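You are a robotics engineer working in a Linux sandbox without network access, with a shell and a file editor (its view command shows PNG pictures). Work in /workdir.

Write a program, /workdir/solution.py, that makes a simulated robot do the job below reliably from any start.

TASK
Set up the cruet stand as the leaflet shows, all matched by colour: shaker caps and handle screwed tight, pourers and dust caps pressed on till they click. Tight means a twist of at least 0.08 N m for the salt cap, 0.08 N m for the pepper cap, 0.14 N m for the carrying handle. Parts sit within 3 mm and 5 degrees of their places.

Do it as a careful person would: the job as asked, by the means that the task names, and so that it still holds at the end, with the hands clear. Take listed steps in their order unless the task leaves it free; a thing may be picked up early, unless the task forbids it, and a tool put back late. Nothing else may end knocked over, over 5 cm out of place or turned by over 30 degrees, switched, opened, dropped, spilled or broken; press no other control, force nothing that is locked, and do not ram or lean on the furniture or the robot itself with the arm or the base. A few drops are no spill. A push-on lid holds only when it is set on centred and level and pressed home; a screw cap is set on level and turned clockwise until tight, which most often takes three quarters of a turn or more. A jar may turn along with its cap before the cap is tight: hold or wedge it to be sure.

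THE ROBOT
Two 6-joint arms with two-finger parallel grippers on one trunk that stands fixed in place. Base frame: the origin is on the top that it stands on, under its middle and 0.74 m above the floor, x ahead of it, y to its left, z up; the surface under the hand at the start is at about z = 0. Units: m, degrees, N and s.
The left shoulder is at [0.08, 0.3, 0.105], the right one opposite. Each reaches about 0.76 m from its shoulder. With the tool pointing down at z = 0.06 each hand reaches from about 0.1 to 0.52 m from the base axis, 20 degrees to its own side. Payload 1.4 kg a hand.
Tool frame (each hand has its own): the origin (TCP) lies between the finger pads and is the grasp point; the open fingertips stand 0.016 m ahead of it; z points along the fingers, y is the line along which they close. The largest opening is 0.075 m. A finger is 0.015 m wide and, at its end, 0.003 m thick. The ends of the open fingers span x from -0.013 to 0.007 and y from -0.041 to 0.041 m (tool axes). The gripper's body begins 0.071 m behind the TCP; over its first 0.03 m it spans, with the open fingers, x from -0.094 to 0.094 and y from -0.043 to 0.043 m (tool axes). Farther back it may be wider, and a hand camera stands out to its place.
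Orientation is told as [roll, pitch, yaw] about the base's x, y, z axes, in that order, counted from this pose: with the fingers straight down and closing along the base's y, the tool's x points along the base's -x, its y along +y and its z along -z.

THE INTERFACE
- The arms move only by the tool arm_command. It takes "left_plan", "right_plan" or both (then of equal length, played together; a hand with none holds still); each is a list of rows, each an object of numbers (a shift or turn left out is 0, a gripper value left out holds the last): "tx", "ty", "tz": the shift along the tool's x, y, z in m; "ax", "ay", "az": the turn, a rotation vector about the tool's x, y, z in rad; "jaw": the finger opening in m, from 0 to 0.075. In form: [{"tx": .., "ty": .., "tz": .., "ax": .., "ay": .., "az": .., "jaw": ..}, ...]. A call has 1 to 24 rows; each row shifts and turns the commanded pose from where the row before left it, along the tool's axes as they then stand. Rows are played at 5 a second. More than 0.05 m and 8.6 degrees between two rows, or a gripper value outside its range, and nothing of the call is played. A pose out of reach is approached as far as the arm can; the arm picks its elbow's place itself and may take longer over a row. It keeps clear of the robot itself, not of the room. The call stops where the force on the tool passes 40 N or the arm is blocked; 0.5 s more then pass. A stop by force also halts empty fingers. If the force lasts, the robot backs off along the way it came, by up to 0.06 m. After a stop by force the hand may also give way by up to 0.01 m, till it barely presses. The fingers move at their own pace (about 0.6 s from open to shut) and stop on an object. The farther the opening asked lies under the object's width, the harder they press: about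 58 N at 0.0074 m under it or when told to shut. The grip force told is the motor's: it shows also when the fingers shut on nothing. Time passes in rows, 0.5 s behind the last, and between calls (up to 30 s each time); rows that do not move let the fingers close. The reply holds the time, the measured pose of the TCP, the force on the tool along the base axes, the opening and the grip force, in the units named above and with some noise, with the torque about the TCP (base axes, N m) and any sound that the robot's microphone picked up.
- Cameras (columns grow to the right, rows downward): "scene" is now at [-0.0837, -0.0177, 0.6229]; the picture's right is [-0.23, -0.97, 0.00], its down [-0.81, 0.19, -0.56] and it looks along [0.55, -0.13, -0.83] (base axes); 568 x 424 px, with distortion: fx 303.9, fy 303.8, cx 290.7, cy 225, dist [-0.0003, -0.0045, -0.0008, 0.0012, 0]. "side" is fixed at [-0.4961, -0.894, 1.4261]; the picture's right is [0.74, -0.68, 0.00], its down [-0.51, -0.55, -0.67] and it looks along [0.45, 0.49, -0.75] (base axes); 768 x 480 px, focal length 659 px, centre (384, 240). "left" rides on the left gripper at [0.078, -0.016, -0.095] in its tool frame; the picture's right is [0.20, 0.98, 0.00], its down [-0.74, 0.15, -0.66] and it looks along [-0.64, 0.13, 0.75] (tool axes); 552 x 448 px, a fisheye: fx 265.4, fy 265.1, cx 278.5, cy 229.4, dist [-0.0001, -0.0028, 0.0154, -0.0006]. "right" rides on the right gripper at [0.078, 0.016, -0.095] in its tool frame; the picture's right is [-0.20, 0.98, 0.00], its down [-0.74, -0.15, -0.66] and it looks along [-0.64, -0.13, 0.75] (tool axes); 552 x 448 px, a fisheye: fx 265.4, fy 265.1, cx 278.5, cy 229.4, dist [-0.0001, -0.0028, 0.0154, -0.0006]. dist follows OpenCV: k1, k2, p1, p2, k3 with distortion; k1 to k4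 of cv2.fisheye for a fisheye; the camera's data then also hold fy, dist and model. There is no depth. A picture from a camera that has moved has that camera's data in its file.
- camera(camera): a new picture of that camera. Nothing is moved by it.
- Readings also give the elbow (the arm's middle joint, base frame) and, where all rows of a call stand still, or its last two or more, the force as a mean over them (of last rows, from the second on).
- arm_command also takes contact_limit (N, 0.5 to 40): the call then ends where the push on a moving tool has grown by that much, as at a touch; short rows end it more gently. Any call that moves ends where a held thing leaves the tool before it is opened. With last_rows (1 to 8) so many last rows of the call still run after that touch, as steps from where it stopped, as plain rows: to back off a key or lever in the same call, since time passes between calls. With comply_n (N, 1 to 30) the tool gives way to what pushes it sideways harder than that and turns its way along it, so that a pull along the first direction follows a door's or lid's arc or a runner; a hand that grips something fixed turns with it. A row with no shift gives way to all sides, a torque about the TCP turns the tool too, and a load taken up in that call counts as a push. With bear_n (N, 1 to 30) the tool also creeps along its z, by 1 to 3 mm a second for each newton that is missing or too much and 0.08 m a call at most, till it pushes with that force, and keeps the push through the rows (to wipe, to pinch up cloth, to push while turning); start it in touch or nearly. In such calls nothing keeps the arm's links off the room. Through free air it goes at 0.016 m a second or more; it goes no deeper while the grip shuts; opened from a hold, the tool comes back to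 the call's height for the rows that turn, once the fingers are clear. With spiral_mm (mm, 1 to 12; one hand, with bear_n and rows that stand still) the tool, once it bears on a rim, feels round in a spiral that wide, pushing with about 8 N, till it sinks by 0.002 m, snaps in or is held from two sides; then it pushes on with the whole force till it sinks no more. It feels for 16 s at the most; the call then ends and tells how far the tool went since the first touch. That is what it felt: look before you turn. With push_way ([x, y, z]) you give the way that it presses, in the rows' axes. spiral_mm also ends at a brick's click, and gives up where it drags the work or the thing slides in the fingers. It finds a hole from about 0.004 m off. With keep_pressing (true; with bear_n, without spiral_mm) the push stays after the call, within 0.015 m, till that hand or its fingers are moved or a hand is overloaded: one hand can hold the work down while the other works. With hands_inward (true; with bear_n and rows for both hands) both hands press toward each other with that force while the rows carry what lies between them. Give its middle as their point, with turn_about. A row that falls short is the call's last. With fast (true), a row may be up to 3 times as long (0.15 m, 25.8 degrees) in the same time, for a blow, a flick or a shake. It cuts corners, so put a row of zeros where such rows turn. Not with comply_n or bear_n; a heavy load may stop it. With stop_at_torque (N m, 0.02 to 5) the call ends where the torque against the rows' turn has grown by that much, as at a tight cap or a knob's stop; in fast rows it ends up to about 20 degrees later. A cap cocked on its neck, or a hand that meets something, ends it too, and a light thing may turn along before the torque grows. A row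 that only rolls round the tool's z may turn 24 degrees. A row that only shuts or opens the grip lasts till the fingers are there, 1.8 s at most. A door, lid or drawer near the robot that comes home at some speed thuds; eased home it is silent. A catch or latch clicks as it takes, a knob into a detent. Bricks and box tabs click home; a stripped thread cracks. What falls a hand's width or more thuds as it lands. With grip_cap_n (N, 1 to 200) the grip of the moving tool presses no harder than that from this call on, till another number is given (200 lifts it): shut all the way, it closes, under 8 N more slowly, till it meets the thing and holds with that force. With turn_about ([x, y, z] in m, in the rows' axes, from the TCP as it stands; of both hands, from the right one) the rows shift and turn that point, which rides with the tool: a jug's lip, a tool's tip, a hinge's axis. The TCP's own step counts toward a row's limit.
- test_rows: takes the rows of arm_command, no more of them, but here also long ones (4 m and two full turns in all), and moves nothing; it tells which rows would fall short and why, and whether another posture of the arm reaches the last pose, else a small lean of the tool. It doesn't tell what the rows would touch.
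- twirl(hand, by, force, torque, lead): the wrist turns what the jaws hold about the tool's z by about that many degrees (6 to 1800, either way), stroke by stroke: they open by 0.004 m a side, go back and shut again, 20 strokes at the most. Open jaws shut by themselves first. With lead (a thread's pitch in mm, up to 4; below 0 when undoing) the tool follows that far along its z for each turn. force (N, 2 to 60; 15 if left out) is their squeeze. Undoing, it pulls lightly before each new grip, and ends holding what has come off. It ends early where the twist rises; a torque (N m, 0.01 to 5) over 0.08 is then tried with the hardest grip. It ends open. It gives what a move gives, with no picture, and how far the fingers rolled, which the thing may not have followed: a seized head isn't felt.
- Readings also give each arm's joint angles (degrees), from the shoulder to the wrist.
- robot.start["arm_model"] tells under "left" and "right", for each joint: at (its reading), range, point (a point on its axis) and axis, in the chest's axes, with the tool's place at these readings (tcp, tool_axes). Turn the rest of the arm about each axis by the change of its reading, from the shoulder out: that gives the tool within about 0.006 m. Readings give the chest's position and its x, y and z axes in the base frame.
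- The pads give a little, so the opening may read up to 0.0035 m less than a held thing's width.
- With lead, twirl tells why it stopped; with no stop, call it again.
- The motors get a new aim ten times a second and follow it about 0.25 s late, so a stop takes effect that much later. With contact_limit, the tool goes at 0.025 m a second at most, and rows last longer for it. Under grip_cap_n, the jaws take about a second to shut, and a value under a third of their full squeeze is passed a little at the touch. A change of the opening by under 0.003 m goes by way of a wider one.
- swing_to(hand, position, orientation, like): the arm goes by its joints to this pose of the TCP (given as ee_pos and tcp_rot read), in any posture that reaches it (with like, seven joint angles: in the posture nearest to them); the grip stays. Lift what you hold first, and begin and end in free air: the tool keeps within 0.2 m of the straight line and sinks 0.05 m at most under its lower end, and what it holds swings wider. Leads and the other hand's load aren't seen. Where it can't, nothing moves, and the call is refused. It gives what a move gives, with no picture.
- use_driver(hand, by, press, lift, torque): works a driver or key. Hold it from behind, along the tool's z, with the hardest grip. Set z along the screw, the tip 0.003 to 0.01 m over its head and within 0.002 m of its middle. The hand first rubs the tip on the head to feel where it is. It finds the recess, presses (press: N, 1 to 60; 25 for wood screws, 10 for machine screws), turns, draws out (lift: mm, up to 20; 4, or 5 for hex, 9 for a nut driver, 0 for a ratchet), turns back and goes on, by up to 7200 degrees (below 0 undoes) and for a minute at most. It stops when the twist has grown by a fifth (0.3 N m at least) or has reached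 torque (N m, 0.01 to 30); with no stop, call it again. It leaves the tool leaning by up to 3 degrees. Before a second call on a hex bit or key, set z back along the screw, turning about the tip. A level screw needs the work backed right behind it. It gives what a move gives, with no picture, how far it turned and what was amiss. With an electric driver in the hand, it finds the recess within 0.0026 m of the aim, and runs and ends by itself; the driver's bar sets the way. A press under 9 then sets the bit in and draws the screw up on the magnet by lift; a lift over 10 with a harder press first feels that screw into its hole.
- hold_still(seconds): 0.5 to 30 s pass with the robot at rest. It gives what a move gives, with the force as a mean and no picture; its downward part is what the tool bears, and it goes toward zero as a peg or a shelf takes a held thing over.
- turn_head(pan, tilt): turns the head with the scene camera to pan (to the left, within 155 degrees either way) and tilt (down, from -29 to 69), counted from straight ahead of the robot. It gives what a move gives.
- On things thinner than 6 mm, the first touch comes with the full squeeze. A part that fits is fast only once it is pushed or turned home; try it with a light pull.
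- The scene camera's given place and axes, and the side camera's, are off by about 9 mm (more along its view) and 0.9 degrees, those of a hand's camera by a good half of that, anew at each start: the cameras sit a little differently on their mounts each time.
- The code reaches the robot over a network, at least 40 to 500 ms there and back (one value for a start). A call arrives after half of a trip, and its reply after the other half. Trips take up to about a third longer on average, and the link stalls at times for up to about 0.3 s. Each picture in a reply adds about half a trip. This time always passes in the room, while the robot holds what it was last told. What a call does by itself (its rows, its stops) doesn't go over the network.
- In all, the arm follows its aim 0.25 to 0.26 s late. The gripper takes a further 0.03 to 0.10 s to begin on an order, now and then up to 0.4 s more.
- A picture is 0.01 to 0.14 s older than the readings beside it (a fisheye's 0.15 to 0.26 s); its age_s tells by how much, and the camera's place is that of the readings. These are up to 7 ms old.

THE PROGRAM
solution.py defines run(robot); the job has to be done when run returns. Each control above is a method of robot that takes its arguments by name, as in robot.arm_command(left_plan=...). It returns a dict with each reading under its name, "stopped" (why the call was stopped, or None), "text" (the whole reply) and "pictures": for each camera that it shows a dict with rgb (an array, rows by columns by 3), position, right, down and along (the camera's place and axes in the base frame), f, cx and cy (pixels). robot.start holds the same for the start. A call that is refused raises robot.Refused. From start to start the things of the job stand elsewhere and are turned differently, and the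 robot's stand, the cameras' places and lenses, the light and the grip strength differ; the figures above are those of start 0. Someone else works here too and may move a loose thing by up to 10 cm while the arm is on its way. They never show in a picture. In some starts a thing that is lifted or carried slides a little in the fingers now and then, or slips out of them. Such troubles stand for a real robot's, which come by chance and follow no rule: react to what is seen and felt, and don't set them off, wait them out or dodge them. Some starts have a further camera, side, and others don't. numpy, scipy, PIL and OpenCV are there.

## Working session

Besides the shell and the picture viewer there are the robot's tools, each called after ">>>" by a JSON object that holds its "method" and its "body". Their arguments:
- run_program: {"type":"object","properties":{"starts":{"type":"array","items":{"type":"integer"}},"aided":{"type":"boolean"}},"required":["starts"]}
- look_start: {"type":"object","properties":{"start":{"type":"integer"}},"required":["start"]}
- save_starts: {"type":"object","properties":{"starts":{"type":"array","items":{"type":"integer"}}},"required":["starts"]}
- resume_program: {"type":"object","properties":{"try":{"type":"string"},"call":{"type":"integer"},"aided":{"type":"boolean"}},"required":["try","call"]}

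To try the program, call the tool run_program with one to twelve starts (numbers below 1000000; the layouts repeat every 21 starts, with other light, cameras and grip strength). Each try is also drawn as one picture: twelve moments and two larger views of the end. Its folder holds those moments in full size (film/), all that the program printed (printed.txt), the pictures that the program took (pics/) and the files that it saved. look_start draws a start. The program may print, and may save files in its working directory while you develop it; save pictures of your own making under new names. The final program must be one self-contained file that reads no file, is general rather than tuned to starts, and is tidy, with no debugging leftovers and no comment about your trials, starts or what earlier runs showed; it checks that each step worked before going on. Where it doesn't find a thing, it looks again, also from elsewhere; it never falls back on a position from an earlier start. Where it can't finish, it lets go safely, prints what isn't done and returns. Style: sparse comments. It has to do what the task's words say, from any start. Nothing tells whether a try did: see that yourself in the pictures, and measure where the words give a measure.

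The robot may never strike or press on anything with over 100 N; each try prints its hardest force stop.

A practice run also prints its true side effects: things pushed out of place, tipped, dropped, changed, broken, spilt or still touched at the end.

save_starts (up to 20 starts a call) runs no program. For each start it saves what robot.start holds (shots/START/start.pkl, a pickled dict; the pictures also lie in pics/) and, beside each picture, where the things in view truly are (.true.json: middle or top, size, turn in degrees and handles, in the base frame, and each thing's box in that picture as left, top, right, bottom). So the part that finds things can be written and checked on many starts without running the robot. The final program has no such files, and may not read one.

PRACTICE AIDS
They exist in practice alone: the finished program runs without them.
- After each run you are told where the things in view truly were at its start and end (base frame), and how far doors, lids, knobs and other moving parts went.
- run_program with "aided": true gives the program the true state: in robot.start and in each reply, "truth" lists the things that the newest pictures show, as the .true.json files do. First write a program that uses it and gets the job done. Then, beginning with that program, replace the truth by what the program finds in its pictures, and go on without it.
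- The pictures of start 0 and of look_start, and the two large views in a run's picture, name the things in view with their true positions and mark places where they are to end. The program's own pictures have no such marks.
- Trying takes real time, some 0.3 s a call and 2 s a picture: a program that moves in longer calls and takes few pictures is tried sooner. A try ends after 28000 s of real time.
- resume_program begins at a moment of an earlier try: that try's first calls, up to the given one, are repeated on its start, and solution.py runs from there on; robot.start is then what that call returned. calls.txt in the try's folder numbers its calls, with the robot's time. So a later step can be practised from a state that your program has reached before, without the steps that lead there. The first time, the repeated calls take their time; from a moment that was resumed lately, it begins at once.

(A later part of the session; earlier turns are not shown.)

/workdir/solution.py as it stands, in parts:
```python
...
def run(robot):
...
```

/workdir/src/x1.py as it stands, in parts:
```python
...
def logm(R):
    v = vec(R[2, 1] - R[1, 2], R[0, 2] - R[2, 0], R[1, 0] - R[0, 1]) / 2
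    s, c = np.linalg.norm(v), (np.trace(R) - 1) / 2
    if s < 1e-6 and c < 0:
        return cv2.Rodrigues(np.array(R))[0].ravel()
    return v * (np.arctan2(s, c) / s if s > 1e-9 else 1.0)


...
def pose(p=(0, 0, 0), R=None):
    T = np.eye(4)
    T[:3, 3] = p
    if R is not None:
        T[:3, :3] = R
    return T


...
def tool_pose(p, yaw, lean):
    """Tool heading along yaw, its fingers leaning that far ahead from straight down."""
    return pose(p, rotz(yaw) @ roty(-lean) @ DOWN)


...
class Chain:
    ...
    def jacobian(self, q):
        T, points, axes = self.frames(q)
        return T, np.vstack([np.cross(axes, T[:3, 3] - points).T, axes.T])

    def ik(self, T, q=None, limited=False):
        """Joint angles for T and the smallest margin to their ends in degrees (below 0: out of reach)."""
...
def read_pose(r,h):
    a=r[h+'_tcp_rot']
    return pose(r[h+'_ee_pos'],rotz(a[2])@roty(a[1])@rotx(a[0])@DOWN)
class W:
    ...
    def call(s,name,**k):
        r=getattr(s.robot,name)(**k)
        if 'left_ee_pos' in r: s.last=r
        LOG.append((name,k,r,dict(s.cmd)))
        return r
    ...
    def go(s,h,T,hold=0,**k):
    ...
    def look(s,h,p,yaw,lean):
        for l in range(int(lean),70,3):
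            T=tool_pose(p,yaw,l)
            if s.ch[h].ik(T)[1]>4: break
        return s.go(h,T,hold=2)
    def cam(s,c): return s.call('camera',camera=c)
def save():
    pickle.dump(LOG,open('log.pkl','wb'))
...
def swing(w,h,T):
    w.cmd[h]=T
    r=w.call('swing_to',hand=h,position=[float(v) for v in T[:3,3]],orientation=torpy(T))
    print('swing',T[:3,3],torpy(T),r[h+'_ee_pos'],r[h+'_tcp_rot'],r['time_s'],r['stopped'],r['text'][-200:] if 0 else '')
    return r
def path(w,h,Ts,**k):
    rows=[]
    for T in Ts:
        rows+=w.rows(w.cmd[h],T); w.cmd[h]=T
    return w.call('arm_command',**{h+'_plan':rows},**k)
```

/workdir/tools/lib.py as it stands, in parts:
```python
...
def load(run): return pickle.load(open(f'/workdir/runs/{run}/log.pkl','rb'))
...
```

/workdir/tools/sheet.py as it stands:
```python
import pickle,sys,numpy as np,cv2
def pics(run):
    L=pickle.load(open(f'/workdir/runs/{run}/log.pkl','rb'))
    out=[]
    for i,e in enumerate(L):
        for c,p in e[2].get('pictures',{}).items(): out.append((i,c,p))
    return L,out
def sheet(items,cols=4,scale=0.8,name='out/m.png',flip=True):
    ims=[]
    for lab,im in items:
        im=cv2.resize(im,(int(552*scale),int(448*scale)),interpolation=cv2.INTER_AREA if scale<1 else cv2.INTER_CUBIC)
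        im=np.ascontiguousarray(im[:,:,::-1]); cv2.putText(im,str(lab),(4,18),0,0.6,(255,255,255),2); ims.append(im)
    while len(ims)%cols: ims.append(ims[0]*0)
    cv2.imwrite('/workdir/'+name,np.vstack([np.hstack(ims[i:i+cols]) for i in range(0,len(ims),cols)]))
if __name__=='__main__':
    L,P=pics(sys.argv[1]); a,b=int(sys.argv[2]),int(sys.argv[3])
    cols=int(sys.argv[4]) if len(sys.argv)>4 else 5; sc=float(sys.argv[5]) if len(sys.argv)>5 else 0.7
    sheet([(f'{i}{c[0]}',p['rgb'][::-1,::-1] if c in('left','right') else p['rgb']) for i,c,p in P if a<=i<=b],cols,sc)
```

```bash
cd /workdir; cat > tools/b6.py <<'E'
exec(open('/workdir/tools/fitlib.py').read())
def readq(ch,r,h):
    q0=np.radians(r[h+'_joint angles'])[ch.JOINTS]; F,J=ch.jacobian(q0); M=read_pose(r,h)
    e=np.r_[M[:3,3]-F[:3,3],logm(M[:3,:3]@F[:3,:3].T)]; W=1/np.array([1e-4]*3+[7e-4]*3)
    A=np.vstack([J*W[:,None],np.eye(6)/5e-4]); return q0+np.linalg.lstsq(A,np.r_[e*W,np.zeros(6)],rcond=None)[0]
if __name__=='__main__':
  for run in('005_start0','005_start1'):
    L=load(run); st=L[0][2]; h='right'
    ch=Chain(st['arm_model'][h],pose(st['chest position'],np.array(st['chest axes']).T)); S={}; m=None
    for e in L:
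        if e[0]=='mark': m=e[1]['m']; S[m]=[]
        elif m and e[0]=='arm_command':
            q=readq(ch,e[2],h); qc=ch.ik(e[3][h],q)[0]; J=ch.jacobian(q)[1]
            S[m].append((np.degrees(qc),np.degrees(q),(read_pose(e[2],h)-e[3][h])[:3,3]*1000,J.T@np.r_[e[2].get(h+'_mean force',e[2][h+'_wrist_force']),e[2][h+'_torque']]))
    for m,D in S.items():
        qc,q,p,tau=[np.array(a) for a in zip(*D)]
        if m=='ramp':
            if run[-1]=='0':
              for n in range(1,len(q),1): print(' | '.join('%5.2f %5.2f %4.1f'%(q[n,j]-q[n-1,j],qc[n,j]-q[n,j],tau[n,j]) for j in range(6)))
        else: print(m,'mean',(qc-q).mean(0),'std',(qc-q).std(0),'pos',p.mean(0),p.std(0))
E
python3 tools/b6.py
```

```text
 0.01  0.16 -0.1 |  0.02  0.71 -1.1 |  0.10  0.96 -1.0 | -0.22 -0.94 -0.2 | -0.01 -0.13  0.0 | -0.03 -0.68  0.1
-0.00  0.23 -0.1 | -0.02  0.85 -0.9 |  0.63  0.45 -1.0 | -0.34 -0.72 -0.2 | -0.00 -0.00  0.0 | -0.00 -0.55  0.0
 0.00  0.31 -0.1 |  0.01  0.97 -1.0 |  0.46  0.11 -1.1 | -0.46 -0.39 -0.3 | -0.01  0.13  0.1 | -0.06 -0.36  0.1
 0.02  0.36 -0.1 |  0.47  0.62 -0.4 | -0.01  0.25  0.0 |  0.02 -0.54  0.3 |  0.06  0.20  0.0 |  0.01 -0.25  0.1
 0.07  0.36 -0.2 |  0.00  0.74 -1.0 |  0.00  0.37 -1.2 | -0.03 -0.63 -0.3 |  0.04  0.28  0.0 | -0.01 -0.11  0.0
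 0.02  0.42 -0.3 | -0.02  0.89 -1.1 |  0.44  0.06 -1.4 | -0.54 -0.22 -0.5 | -0.00  0.41  0.1 |  0.01  0.01  0.0
 0.01  0.49 -0.5 |  0.02  0.99 -0.7 |  0.01  0.17 -0.4 |  0.01 -0.35  0.1 |  0.11  0.43  0.2 |  0.07  0.06 -0.1
 0.20  0.36 -0.5 |  0.02  1.09 -1.0 |  0.02  0.28 -0.9 | -0.01 -0.47 -0.1 |  0.07  0.49  0.2 |  0.00  0.19 -0.1
 0.00  0.43 -0.4 | -0.02  1.23 -0.8 |  0.05  0.35 -0.8 | -0.03 -0.56 -0.2 |  0.00  0.61  0.1 |  0.00  0.31 -0.0
 0.07  0.44 -0.4 |  0.32  1.03 -0.5 | -0.01  0.49 -0.1 | -0.02 -0.66  0.3 |  0.01  0.72  0.2 |  0.02  0.42 -0.1
 0.13  0.38 -0.4 |  0.01  1.14 -0.9 |  0.00  0.61 -0.8 | -0.01 -0.78 -0.1 |  0.30  0.55  0.2 |  0.08  0.46 -0.2
-0.00  0.46 -0.4 |  0.27  1.00 -0.7 |  0.02  0.71 -0.4 | -0.07 -0.84  0.2 |  0.00  0.67  0.2 |  0.03  0.56 -0.1
 0.01  0.53 -0.4 |  0.03  1.10 -1.1 |  0.01  0.83 -0.9 | -0.09 -0.87 -0.0 | -0.00  0.80  0.2 |  0.00  0.68 -0.1
 0.12  0.49 -0.5 | -0.00  1.23 -1.0 |  0.38  0.57 -1.0 | -0.30 -0.69 -0.1 |  0.01  0.91  0.2 |  0.10  0.70 -0.1
 0.21  0.36 -0.3 |  0.71  0.64 -0.6 |  0.21  0.49 -0.2 | -0.20 -0.62  0.3 |  0.38  0.66  0.1 |  0.10  0.72 -0.1
 0.06  0.37 -0.4 |  0.02  0.75 -0.6 |  0.01  0.60 -0.7 | -0.01 -0.74 -0.1 |  0.10  0.69  0.2 |  0.08  0.77 -0.2
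-0.01  0.46 -0.4 | -0.04  0.92 -0.9 |  0.25  0.47 -1.2 | -0.31 -0.55 -0.4 |  0.00  0.81  0.2 | -0.00  0.90 -0.1
 0.18  0.35 -0.4 |  0.05  1.00 -0.8 | -0.01  0.61 -0.5 |  0.01 -0.68  0.2 |  0.32  0.62  0.1 |  0.09  0.93 -0.1
 0.01  0.41 -0.3 |  0.56  0.56 -0.2 |  0.03  0.70  0.5 | -0.00 -0.81  0.7 |  0.01  0.73  0.1 |  0.43  0.63 -0.1
 0.01  0.48 -0.3 |  0.01  0.68 -0.7 |  0.02  0.81 -0.4 | -0.00 -0.93  0.2 | -0.00  0.86  0.1 |  0.00  0.75 -0.1
 0.00  0.41 -0.1 |  0.04  0.52 -0.5 | -0.03  0.71 -0.1 |  0.01 -0.82  0.2 |  0.00  0.73  0.0 |  0.00  0.63 -0.1
 0.01  0.33 -0.2 | -0.01  0.40 -0.2 |  0.01  0.58  0.5 |  0.01 -0.70  0.6 | -0.00  0.61  0.0 |  0.00  0.50 -0.1
 0.00  0.25 -0.1 |  0.00  0.27  0.0 |  0.00  0.46  0.8 |  0.00 -0.57  0.7 |  0.00  0.49  0.0 |  0.00  0.37 -0.1
-0.13  0.30 -0.0 | -0.04  0.18 -0.2 |  0.02  0.31 -0.2 | -0.01 -0.43 -0.0 | -0.09  0.45 -0.0 | -0.01  0.26 -0.0
 0.07  0.16  0.1 | -0.01  0.07 -0.4 | -0.00  0.18 -0.7 |  0.01 -0.32 -0.5 |  0.05  0.28 -0.1 | -0.00  0.14  0.0
-0.03  0.11 -0.1 | -0.00 -0.05  0.1 |  0.00  0.06 -0.1 |  0.00 -0.20 -0.1 | -0.06  0.22  0.1 | -0.01  0.03 -0.0
-0.01  0.04  0.0 |  0.01 -0.18  0.2 | -0.01 -0.06  0.4 | -0.01 -0.07  0.3 |  0.00  0.09  0.0 | -0.00 -0.10 -0.0
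 0.09 -0.12  0.2 | -0.03 -0.28 -0.3 | -0.01 -0.18 -1.2 | -0.01  0.07 -0.9 |  0.08 -0.11 -0.1 |  0.03 -0.25 -0.0
-0.07 -0.12 -0.1 |  0.01 -0.41  0.1 | -0.00 -0.30 -0.5 |  0.02  0.17 -0.5 | -0.08 -0.16  0.0 | -0.02 -0.35 -0.0
-0.02 -0.18 -0.2 | -0.02 -0.52  0.2 | -0.00 -0.43 -0.1 | -0.02  0.32 -0.2 | -0.00 -0.28  0.0 | -0.07 -0.41  0.1
-0.01 -0.24 -0.0 | -0.01 -0.64  0.7 | -0.01 -0.54  0.8 |  0.00  0.44  0.2 |  0.00 -0.41  0.0 | -0.01 -0.52  0.0
-0.20 -0.11  0.1 | -0.07 -0.69  0.4 |  0.01 -0.67 -0.0 |  0.01  0.56 -0.4 | -0.10 -0.43 -0.0 | -0.03 -0.61  0.1
 0.02 -0.21  0.1 |  0.02 -0.84  0.5 | -0.06 -0.74 -0.1 |  0.03  0.65 -0.4 | -0.01 -0.55 -0.0 |  0.01 -0.75  0.1
 0.00 -0.29  0.1 | -0.01 -0.96  0.7 | -0.01 -0.86  0.3 |  0.00  0.77 -0.2 |  0.00 -0.67 -0.0 | -0.00 -0.87  0.1
-0.01 -0.36  0.0 | -0.00 -1.08  1.1 | -0.04 -0.95  0.9 |  0.16  0.74  0.1 |  0.01 -0.80 -0.0 | -0.20 -0.80  0.1
-0.09 -0.34  0.2 |  0.01 -1.22  1.4 | -0.39 -0.68  1.5 |  0.39  0.48  0.4 | -0.11 -0.82 -0.1 | -0.29 -0.64  0.1
 0.00 -0.42  0.3 | -0.01 -1.33  1.0 | -0.01 -0.79  0.8 |  0.00  0.60 -0.0 | -0.20 -0.74 -0.1 | -0.00 -0.77  0.1
-0.01 -0.48  0.4 | -0.03 -1.42  1.3 | -0.10 -0.81  1.1 |  0.32  0.40  0.1 |  0.00 -0.87 -0.1 | -0.00 -0.89  0.1
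-0.03 -0.52  0.4 | -0.07 -1.48  1.2 | -0.10 -0.84  1.2 |  0.07  0.45  0.2 | -0.18 -0.82 -0.2 | -0.60 -0.42  0.2
-0.17 -0.43  0.5 | -0.60 -1.01  1.0 | -0.16 -0.80  0.6 |  0.14  0.44 -0.2 | -0.32 -0.62 -0.2 | -0.12 -0.42  0.1
-0.01 -0.50  0.4 | -0.02 -1.11  1.1 | -0.01 -0.91  0.6 | -0.02  0.58 -0.2 |  0.00 -0.75 -0.1 | -0.00 -0.54  0.1
-0.01 -0.57  0.3 | -0.02 -1.22  1.3 | -0.02 -1.02  1.1 |  0.00  0.70  0.1 |  0.00 -0.87 -0.2 | -0.00 -0.67  0.2
-0.30 -0.34  0.4 |  0.01 -1.36  1.3 | -0.37 -0.77  1.3 |  0.30  0.52  0.2 | -0.29 -0.71 -0.2 | -0.16 -0.63  0.1
-0.08 -0.33  0.4 | -0.11 -1.37  1.1 | -0.02 -0.88  0.6 |  0.00  0.64 -0.2 | -0.08 -0.75 -0.2 | -0.06 -0.70  0.1
 0.01 -0.42  0.4 | -0.10 -1.40  1.1 | -0.01 -0.99  0.8 | -0.01  0.78 -0.1 | -0.00 -0.87 -0.2 |  0.00 -0.83  0.2
-0.01 -0.48  0.3 | -0.06 -1.46  1.5 | -0.07 -1.05  1.2 |  0.21  0.69  0.1 | -0.01 -0.99 -0.1 | -0.07 -0.88  0.1
-0.10 -0.46  0.4 | -0.66 -0.93  0.9 | -0.03 -1.14  0.4 |  0.00  0.81 -0.3 | -0.43 -0.69 -0.2 | -0.42 -0.59  0.1
-0.07 -0.47  0.5 | -0.01 -1.05  1.1 | -0.02 -1.25  1.0 |  0.00  0.94  0.1 | -0.06 -0.75 -0.2 | -0.09 -0.62  0.1
-0.03 -0.51  0.6 |  0.03 -1.20  1.3 | -0.49 -0.89  1.3 |  0.39  0.68  0.3 | -0.02 -0.85 -0.2 | -0.01 -0.74  0.1
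-0.22 -0.37  0.5 | -0.06 -1.26  1.4 | -0.10 -0.91  1.3 |  0.27  0.53  0.2 | -0.09 -0.89 -0.1 | -0.20 -0.67  0.1
-0.07 -0.38  0.4 | -0.03 -1.36  1.3 | -0.37 -0.67  1.3 |  0.23  0.43  0.3 | -0.22 -0.79 -0.2 | -0.08 -0.71  0.1
-0.03 -0.42  0.3 | -0.31 -1.18  0.9 | -0.04 -0.75  0.2 | -0.01  0.56 -0.5 | -0.10 -0.81 -0.1 | -0.08 -0.76  0.1
-0.01 -0.48  0.3 |  0.00 -1.31  1.1 | -0.06 -0.81  0.6 |  0.02  0.67 -0.2 |  0.03 -0.97 -0.1 | -0.00 -0.88  0.1
-0.26 -0.30  0.5 | -0.39 -1.04  1.0 | -0.01 -0.93  0.5 |  0.09  0.71 -0.2 | -0.52 -0.57 -0.2 | -0.50 -0.50  0.1
-0.01 -0.36  0.4 | -0.02 -1.15  1.0 | -0.01 -1.04  0.6 | -0.02  0.85 -0.2 |  0.00 -0.70 -0.2 | -0.00 -0.63  0.2
-0.02 -0.42  0.3 | -0.02 -1.26  1.3 | -0.21 -0.95  1.3 |  0.21  0.77  0.3 |  0.00 -0.83 -0.1 | -0.01 -0.75  0.2
-0.03 -0.47  0.5 | -0.29 -1.09  1.1 | -0.01 -1.07  0.7 | -0.01  0.90 -0.1 | -0.01 -0.94 -0.2 | -0.11 -0.76  0.1
-0.00 -0.54  0.2 |  0.01 -1.23  1.3 | -0.08 -1.11  1.2 |  0.10  0.93  0.2 |  0.00 -1.07 -0.1 | -0.00 -0.89  0.1
-0.18 -0.44  0.4 | -0.06 -1.29  1.4 | -0.26 -0.98  1.2 |  0.42  0.63  0.1 | -0.58 -0.62 -0.2 | -0.41 -0.60  0.1
-0.09 -0.42  0.4 | -0.03 -1.39  1.3 | -0.30 -0.81  1.2 |  0.12  0.63  0.2 | -0.00 -0.74 -0.1 | -0.19 -0.54  0.1
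 0.01 -0.36  0.2 | -0.02 -1.24  1.2 | -0.02 -0.66  0.9 |  0.00  0.51 -0.0 | -0.00 -0.61 -0.0 |  0.00 -0.42  0.1
-0.04 -0.24  0.3 | -0.08 -1.04  0.8 | -0.00 -0.53  0.1 | -0.01  0.39 -0.5 |  0.01 -0.50 -0.1 | -0.01 -0.28  0.1
-0.00 -0.17  0.2 |  0.01 -0.92  1.0 | -0.01 -0.40  1.1 | -0.01  0.28  0.3 |  0.01 -0.38 -0.1 |  0.10 -0.25  0.0
-0.01 -0.09  0.0 | -0.00 -0.79  0.8 | -0.01 -0.26  0.7 | -0.00  0.16  0.1 |  0.00 -0.26  0.0 | -0.00 -0.12  0.1
-0.00 -0.01  0.2 | -0.01 -0.66  0.3 | -0.01 -0.13 -0.3 |  0.00  0.03 -0.4 | -0.00 -0.14 -0.1 |  0.00  0.00  0.0
 0.16 -0.10  0.0 |  0.01 -0.55  0.0 |  0.01 -0.02 -0.6 | -0.00 -0.09 -0.6 |  0.08 -0.09 -0.0 | -0.01  0.13 -0.0
 0.00 -0.02 -0.0 |  0.01 -0.43 -0.1 |  0.01  0.10 -0.8 | -0.00 -0.21 -0.6 |  0.00  0.03 -0.0 | -0.00  0.26  0.0
 0.05  0.00  0.1 |  0.00 -0.31 -0.3 | -0.00  0.23 -0.9 | -0.00 -0.33 -0.6 |  0.02  0.14 -0.0 |  0.01  0.37 -0.0
 0.04  0.04  0.0 |  0.01 -0.19 -0.1 |  0.01  0.34 -0.3 | -0.00 -0.46 -0.3 |  0.06  0.21 -0.1 |  0.01  0.48 -0.1
 0.08  0.03 -0.3 | -0.00 -0.06 -0.2 | -0.01  0.48 -0.4 | -0.00 -0.58 -0.2 |  0.01  0.33  0.1 | -0.01  0.62 -0.1
-0.01  0.12 -0.1 |  0.01  0.05 -0.3 |  0.01  0.59 -0.2 | -0.01 -0.70 -0.0 |  0.01  0.44  0.0 |  0.03  0.71 -0.0
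 0.03  0.16 -0.2 | -0.01  0.18 -0.7 |  0.01  0.71 -1.1 |  0.01 -0.83 -0.5 | -0.01  0.58  0.1 | -0.02  0.86 -0.1
 0.01  0.23 -0.3 | -0.01  0.31 -0.9 |  0.17  0.66 -1.5 | -0.21 -0.75 -0.8 |  0.02  0.68  0.1 |  0.39  0.59 -0.1
 0.07  0.24 -0.3 |  0.01  0.43 -0.9 |  0.01  0.78 -1.2 | -0.00 -0.87 -0.5 |  0.08  0.72  0.1 |  0.02  0.70 -0.1
-0.02  0.33 -0.3 |  0.01  0.55 -1.0 |  0.24  0.67 -1.4 | -0.27 -0.73 -0.6 |  0.00  0.84  0.1 | -0.01  0.83 -0.1
 0.00  0.41 -0.4 |  0.06  0.61 -1.0 |  0.39  0.40 -1.4 | -0.40 -0.46 -0.6 |  0.11  0.86  0.1 |  0.29  0.67 -0.1
 0.08  0.40 -0.4 |  0.01  0.73 -0.7 |  0.02  0.51 -0.6 | -0.00 -0.58 -0.1 |  0.37  0.61  0.1 | -0.00  0.79 -0.1
 0.05  0.43 -0.5 |  0.00  0.85 -0.8 |  0.05  0.58 -0.8 | -0.02 -0.68 -0.1 |  0.02  0.71  0.2 |  0.01  0.91 -0.1
 0.01  0.49 -0.4 | -0.04  1.02 -1.1 |  0.19  0.52 -1.2 | -0.17 -0.64 -0.3 |  0.01  0.83  0.1 |  0.07  0.96 -0.1
 0.07  0.50 -0.4 |  0.22  0.93 -0.7 |  0.01  0.64 -0.4 | -0.01 -0.75  0.1 |  0.20  0.76  0.1 |  0.53  0.55 -0.1
d1 mean [-0.013 -0.13  -0.24   0.002 -0.019 -0.067] std [0.165 0.272 0.247 0.253 0.28  0.198] pos [-0.517 -0.368 -2.123] [0.694 0.931 1.446]
d2 mean [-0.069  0.025 -0.372 -0.017 -0.013 -0.08 ] std [0.141 0.244 0.464 0.296 0.092 0.175] pos [-1.391 -0.429 -1.932] [0.716 1.155 1.773]
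d3 mean [ 0.108 -0.069 -0.204 -0.105  0.079 -0.066] std [0.121 0.302 0.262 0.188 0.327 0.235] pos [-0.607 -0.984 -1.662] [0.696 0.816 1.256]
d1 mean [-0.034 -0.144 -0.398  0.05   0.012 -0.065] std [0.14  0.217 0.159 0.178 0.234 0.321] pos [-1.034 -0.39  -2.946] [0.832 0.757 1.543]
d2 mean [-0.03   0.023 -0.232 -0.124 -0.007  0.049] std [0.071 0.085 0.143 0.127 0.077 0.152] pos [-1.196 -0.637 -1.25 ] [0.421 0.481 0.569]
d3 mean [ 0.079 -0.132 -0.254 -0.089  0.032 -0.106] std [0.107 0.289 0.341 0.206 0.279 0.297] pos [-0.749 -0.934 -2.249] [1.168 0.843 1.689]
```

```bash
cd /workdir
cat src/x1.py - > solution.py <<'E'
def run(robot):
    w=W(robot)
    try:
        for h,sg in(('left',1),('right',-1)):
            w.look(h,[0.36,0.30*sg,0.18],0,20); swing(w,h,w.cmd[h])
        w.look('left',[0.22,0.17,0.15],-30,10); w.go('left',tool_pose([0.18,0.1,0.07],-60,-15),hold=2)
        for j in (0.075,0.06,0.045,0.03,0.015,0.0,0.075):
            w.call('arm_command',left_plan=[{'jaw':j}]+[{}]*3); w.cam('left')
        w.look('left',[0.25,0.17,0.16],-30,10)
        w.look('right',[0.26,-0.17,0.16],30,10); w.go('right',tool_pose([0.18,-0.1,0.07],60,-15),hold=2)
        for j in (0.075,0.06,0.045,0.03,0.015,0.0,0.075):
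            w.call('arm_command',right_plan=[{'jaw':j}]+[{}]*3); w.cam('right')
        w.look('right',[0.26,-0.17,0.16],30,10)
        w.go('right',tool_pose([0.30,-0.17,0.16],80,25),hold=2)
        for y,l in((0,10),(-45,15),(-90,15),(-130,15),(-10,45),(-90,60),(40,10)):
            w.look('left',[0.30,0.04,0.11 if l<40 else 0.17],y,l); w.cam('right'); w.cam('scene')
    finally:
        save()
E
```

```text
(no output)
```

>>> {"method": "run_program", "body": {"starts": [0], "aided": true}}

```text
start 0: the program ran to its end; ended at 64 s after 60 calls; force stops 0; side effects: none; picture: runs/006_start0/film.png
truly, at the start (base frame, m): oil cruet middle [0.49, 0.109, 0.071], turned 72.0 degrees; vinegar cruet middle [0.438, -0.201, 0.071], turned 30.0 degrees; salt shaker middle [0.361, 0.124, 0.047], turned -57.0 degrees; pepper shaker middle [0.396, -0.271, 0.047], turned 63.0 degrees; oil pourer middle [0.484, 0.285, 0.039], turned -79.0 degrees; oil dust cap middle [0.313, 0.208, 0.023], turned 167.0 degrees; vinegar pourer middle [0.484, -0.353, 0.039], turned -62.0 degrees; vinegar dust cap middle [0.324, -0.286, 0.023], turned 16.0 degrees; salt cap middle [0.225, 0.16, 0.02], turned -128.0 degrees; pepper cap middle [0.244, -0.252, 0.02], turned -33.0 degrees; carrying handle middle [0.244, -0.463, 0.113], turned -2.0 degrees; cruet base middle [0.407, -0.038, 0.032], turned -90.0 degrees; cruet board middle [0.367, -0.038, 0.019], turned -90.0 degrees; red striped towel middle [0.355, 0.582, 0.019], its own corners [[0.329, 0.669, 0.013], [0.264, 0.549, 0.001], [0.342, 0.473, 0.002], [0.528, 0.622, 0.002]], 31% lying open; cruet leaflet middle [0.661, -0.004, 0.133], turned -91.0 degrees
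truly, at the end (base frame, m): oil cruet middle [0.49, 0.109, 0.071], turned 72.0 degrees; vinegar cruet middle [0.438, -0.201, 0.071], turned 30.0 degrees; salt shaker middle [0.361, 0.124, 0.047], turned -57.0 degrees; pepper shaker middle [0.396, -0.271, 0.047], turned 63.0 degrees; oil pourer middle [0.484, 0.285, 0.039], turned -79.0 degrees; oil dust cap middle [0.313, 0.208, 0.023], turned 167.0 degrees; vinegar pourer middle [0.484, -0.353, 0.039], turned -62.0 degrees; vinegar dust cap middle [0.324, -0.286, 0.023], turned 16.0 degrees; salt cap middle [0.225, 0.16, 0.02], turned -128.0 degrees; pepper cap middle [0.244, -0.252, 0.02], turned -33.0 degrees; carrying handle middle [0.244, -0.463, 0.113], turned -2.0 degrees; cruet board middle [0.367, -0.038, 0.019], turned -90.0 degrees; cruet base middle [0.407, -0.038, 0.032], turned -90.0 degrees; cruet leaflet middle [0.661, -0.004, 0.133], turned -91.0 degrees
swing [0.36 0.3  0.18] [0.0, -20.0, 0.0] [0.3599, 0.2954, 0.1803] [-0.9, -19.5, 0.3] 2.3 None 
swing [ 0.36 -0.3   0.18] [0.0, -20.0, 0.0] [0.3595, -0.2974, 0.1821] [0.8, -19.8, -0.5] 4.7 None
```

```bash
cd /workdir; python3 - <<'E'
import sys; sys.path.insert(0,'tools')
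from sheet import *
L,P=pics('006_start0')
sheet([(f'{i}{c[0]}',(255*(p['rgb'][::-1,::-1]/255)**0.6).astype(np.uint8)) for i,c,p in P if i>0 and c!='scene'][3:14:3]+[(f'{i}{c[0]}',(255*(p['rgb'][::-1,::-1]/255)**0.6).astype(np.uint8)) for i,c,p in P if i>0 and c!='scene'][14:],4,0.9)
print([(i,c) for i,c,p in P])
E
```

```text
[(0, 'scene'), (0, 'right'), (0, 'left'), (0, 'side'), (8, 'left'), (10, 'left'), (12, 'left'), (14, 'left'), (16, 'left'), (18, 'left'), (20, 'left'), (25, 'right'), (27, 'right'), (29, 'right'), (31, 'right'), (33, 'right'), (35, 'right'), (37, 'right'), (41, 'right'), (42, 'scene'), (44, 'right'), (45, 'scene'), (47, 'right'), (48, 'scene'), (50, 'right'), (51, 'scene'), (53, 'right'), (54, 'scene'), (56, 'right'), (57, 'scene'), (59, 'right'), (60, 'scene')]
```

View /workdir/out/m.png

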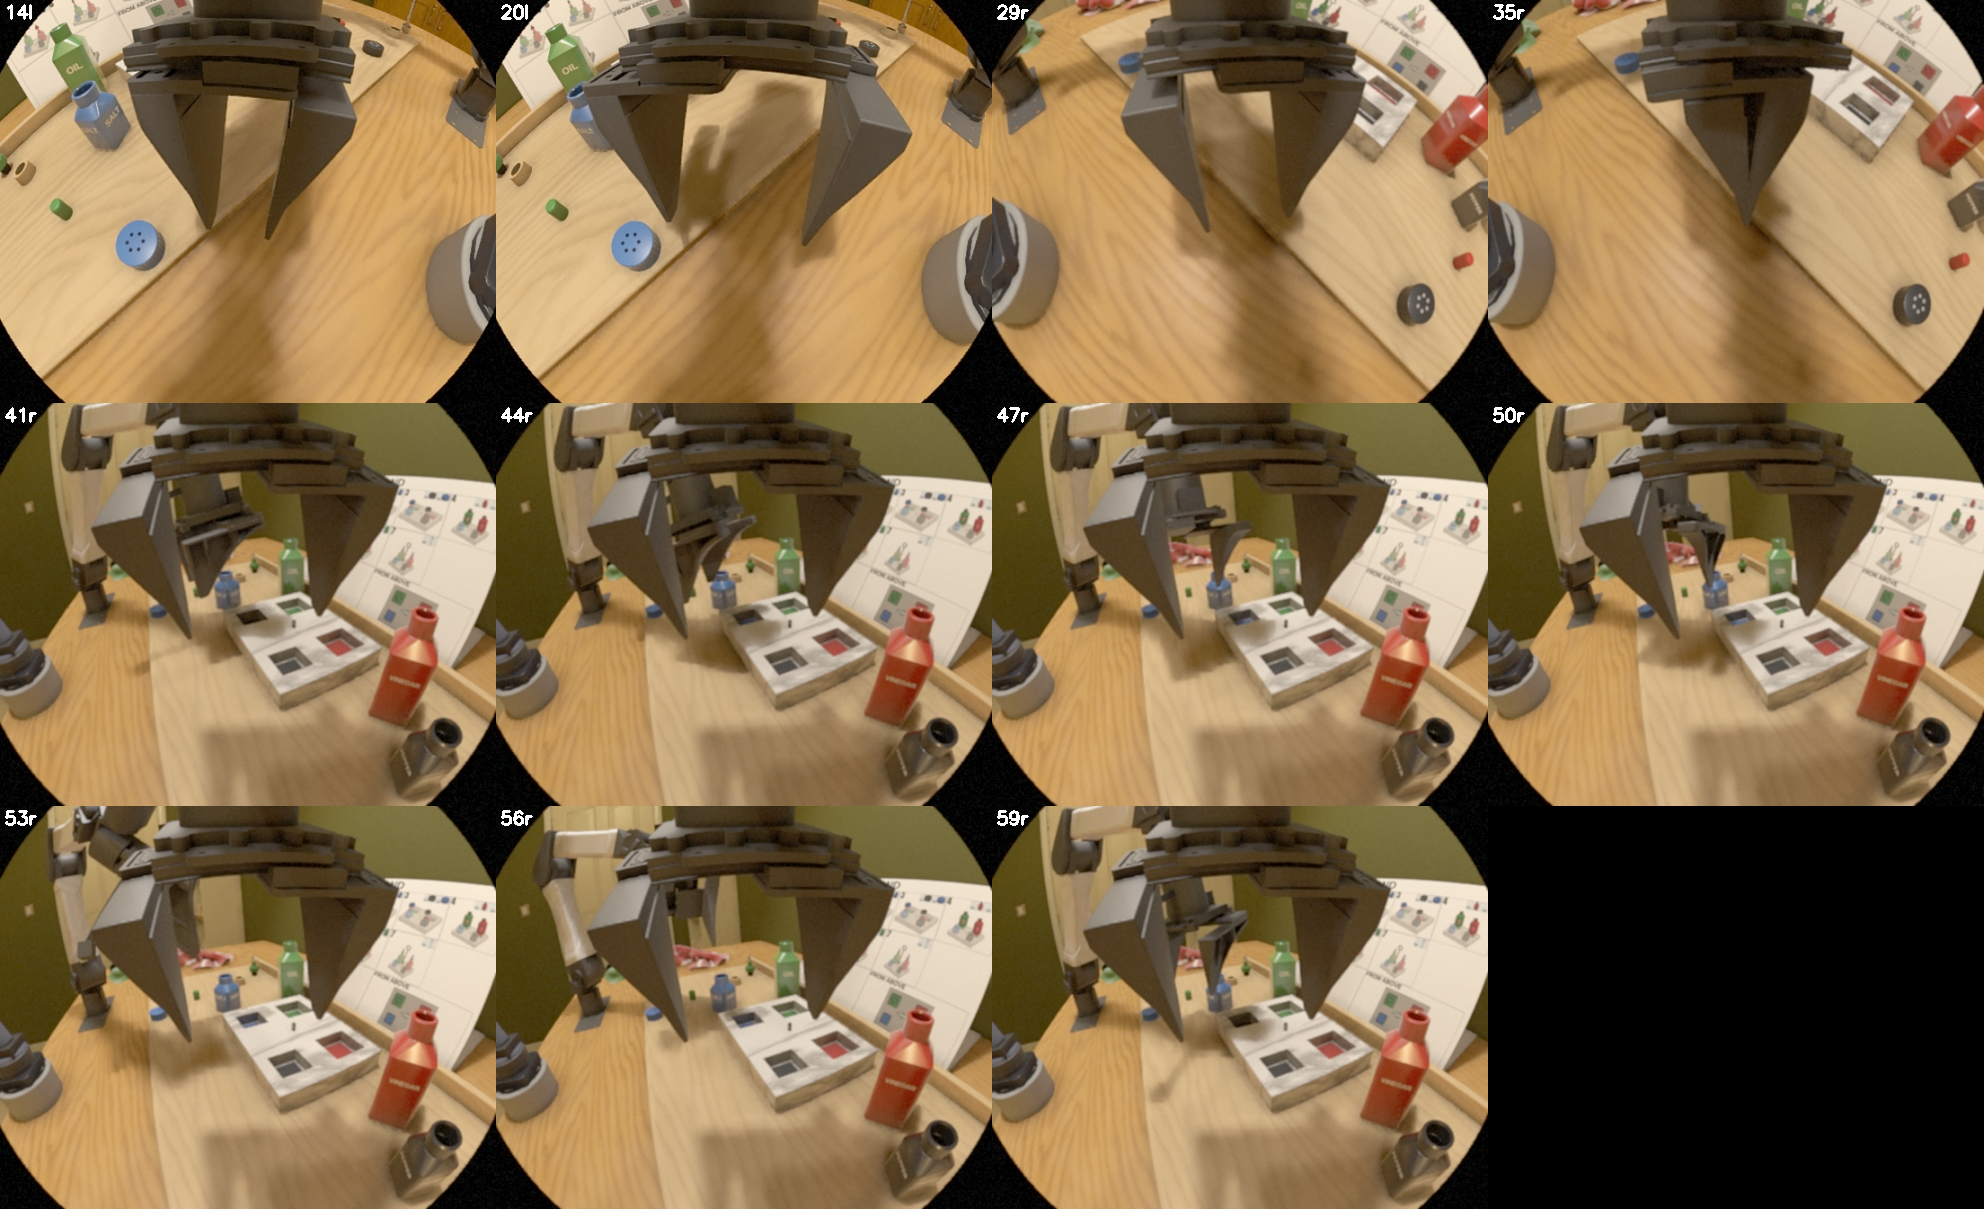

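```bash
cd /workdir && ls -R src tools | head -60 && cat src/geo.py
```

```text
src:
geo.py
vision.py
x0.py
x1.py

tools:
a1.py
a2.py
b1.py
b2.py
b3.py
b4.py
b5.py
b6.py
cam.py
crop.py
fitlib.py
kin.py
lib.py
m.py
sheet.py
import numpy as np
import cv2

DOWN = np.diag([-1.0, 1.0, -1.0])
UP = np.array([0.0, 0.0, 1.0])


def vec(*a):
    return np.array(a, float)


def unit(v):
    return v / (np.linalg.norm(v, axis=-1, keepdims=True) + 1e-12)


def expm(w):
    return cv2.Rodrigues(np.asarray(w, float).reshape(3, 1))[0]


def logm(R):
    v = vec(R[2, 1] - R[1, 2], R[0, 2] - R[2, 0], R[1, 0] - R[0, 1]) / 2
    s, c = np.linalg.norm(v), (np.trace(R) - 1) / 2
    if s < 1e-6 and c < 0:
        return cv2.Rodrigues(np.array(R))[0].ravel()
    return v * (np.arctan2(s, c) / s if s > 1e-9 else 1.0)


def rotx(deg):
    return expm([np.radians(deg), 0, 0])


def roty(deg):
    return expm([0, np.radians(deg), 0])


def rotz(deg):
    return expm([0, 0, np.radians(deg)])


def pose(p=(0, 0, 0), R=None):
    T = np.eye(4)
    T[:3, 3] = p
    if R is not None:
        T[:3, :3] = R
    return T


def inv(T):
    return pose(-T[:3, :3].T @ T[:3, 3], T[:3, :3].T)


def apply(T, P):
    return np.asarray(P, float) @ T[:3, :3].T + T[:3, 3]


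def square_up(M):
    u, _, v = np.linalg.svd(M)
    return u @ v


def tool_pose(p, yaw, lean):
    """Tool heading along yaw, its fingers leaning that far ahead from straight down."""
    return pose(p, rotz(yaw) @ roty(-lean) @ DOWN)


def wrap(a, period=360.0):
    return (a + period / 2) % period - period / 2


class Chain:
    JOINTS = [0, 1, 3, 4, 5, 6]

    def __init__(self, model, chest):
        j = self.JOINTS
        self.at = np.radians(model['at'])[j]
        self.range = np.radians(model['range'])[j]
        self.point = apply(chest, np.array(model['point'])[j])
        self.axis = unit(np.array(model['axis'])[j] @ chest[:3, :3].T)
        self.tool = chest @ pose(model['tcp'], square_up(np.array(model['tool_axes']).T))

    def frames(self, q):
        R, t = np.eye(3), np.zeros(3)
        points, axes = np.zeros((6, 3)), np.zeros((6, 3))
        for k in range(6):
            points[k], axes[k] = R @ self.point[k] + t, R @ self.axis[k]
            R = R @ expm(self.axis[k] * (q[k] - self.at[k]))
            t = points[k] - R @ self.point[k]
        return pose(t, R) @ self.tool, points, axes

    def fk(self, q):
        return self.frames(q)[0]

    def jacobian(self, q):
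        T, points, axes = self.frames(q)
        return T, np.vstack([np.cross(axes, T[:3, 3] - points).T, axes.T])

    def ik(self, T, q=None, limited=False):
        """Joint angles for T and the smallest margin to their ends in degrees (below 0: out of reach)."""
        q = self.at.copy() if q is None else q.copy()
        w = vec(1, 1, 1, 0.2, 0.2, 0.2)
        for _ in range(40):
            F, J = self.jacobian(q)
            e = np.r_[T[:3, 3] - F[:3, 3], logm(T[:3, :3] @ F[:3, :3].T)] * w
            if e @ e < 1e-12:
                return q, np.degrees(min((q - self.range[:, 0]).min(), (self.range[:, 1] - q).min()))
            J = J * w[:, None]
            d = np.linalg.solve(J.T @ J + 1e-5 * np.eye(6), J.T @ e)
            q = q + d * min(1, 0.5 / np.abs(d).max())
        return q, -99.0
```

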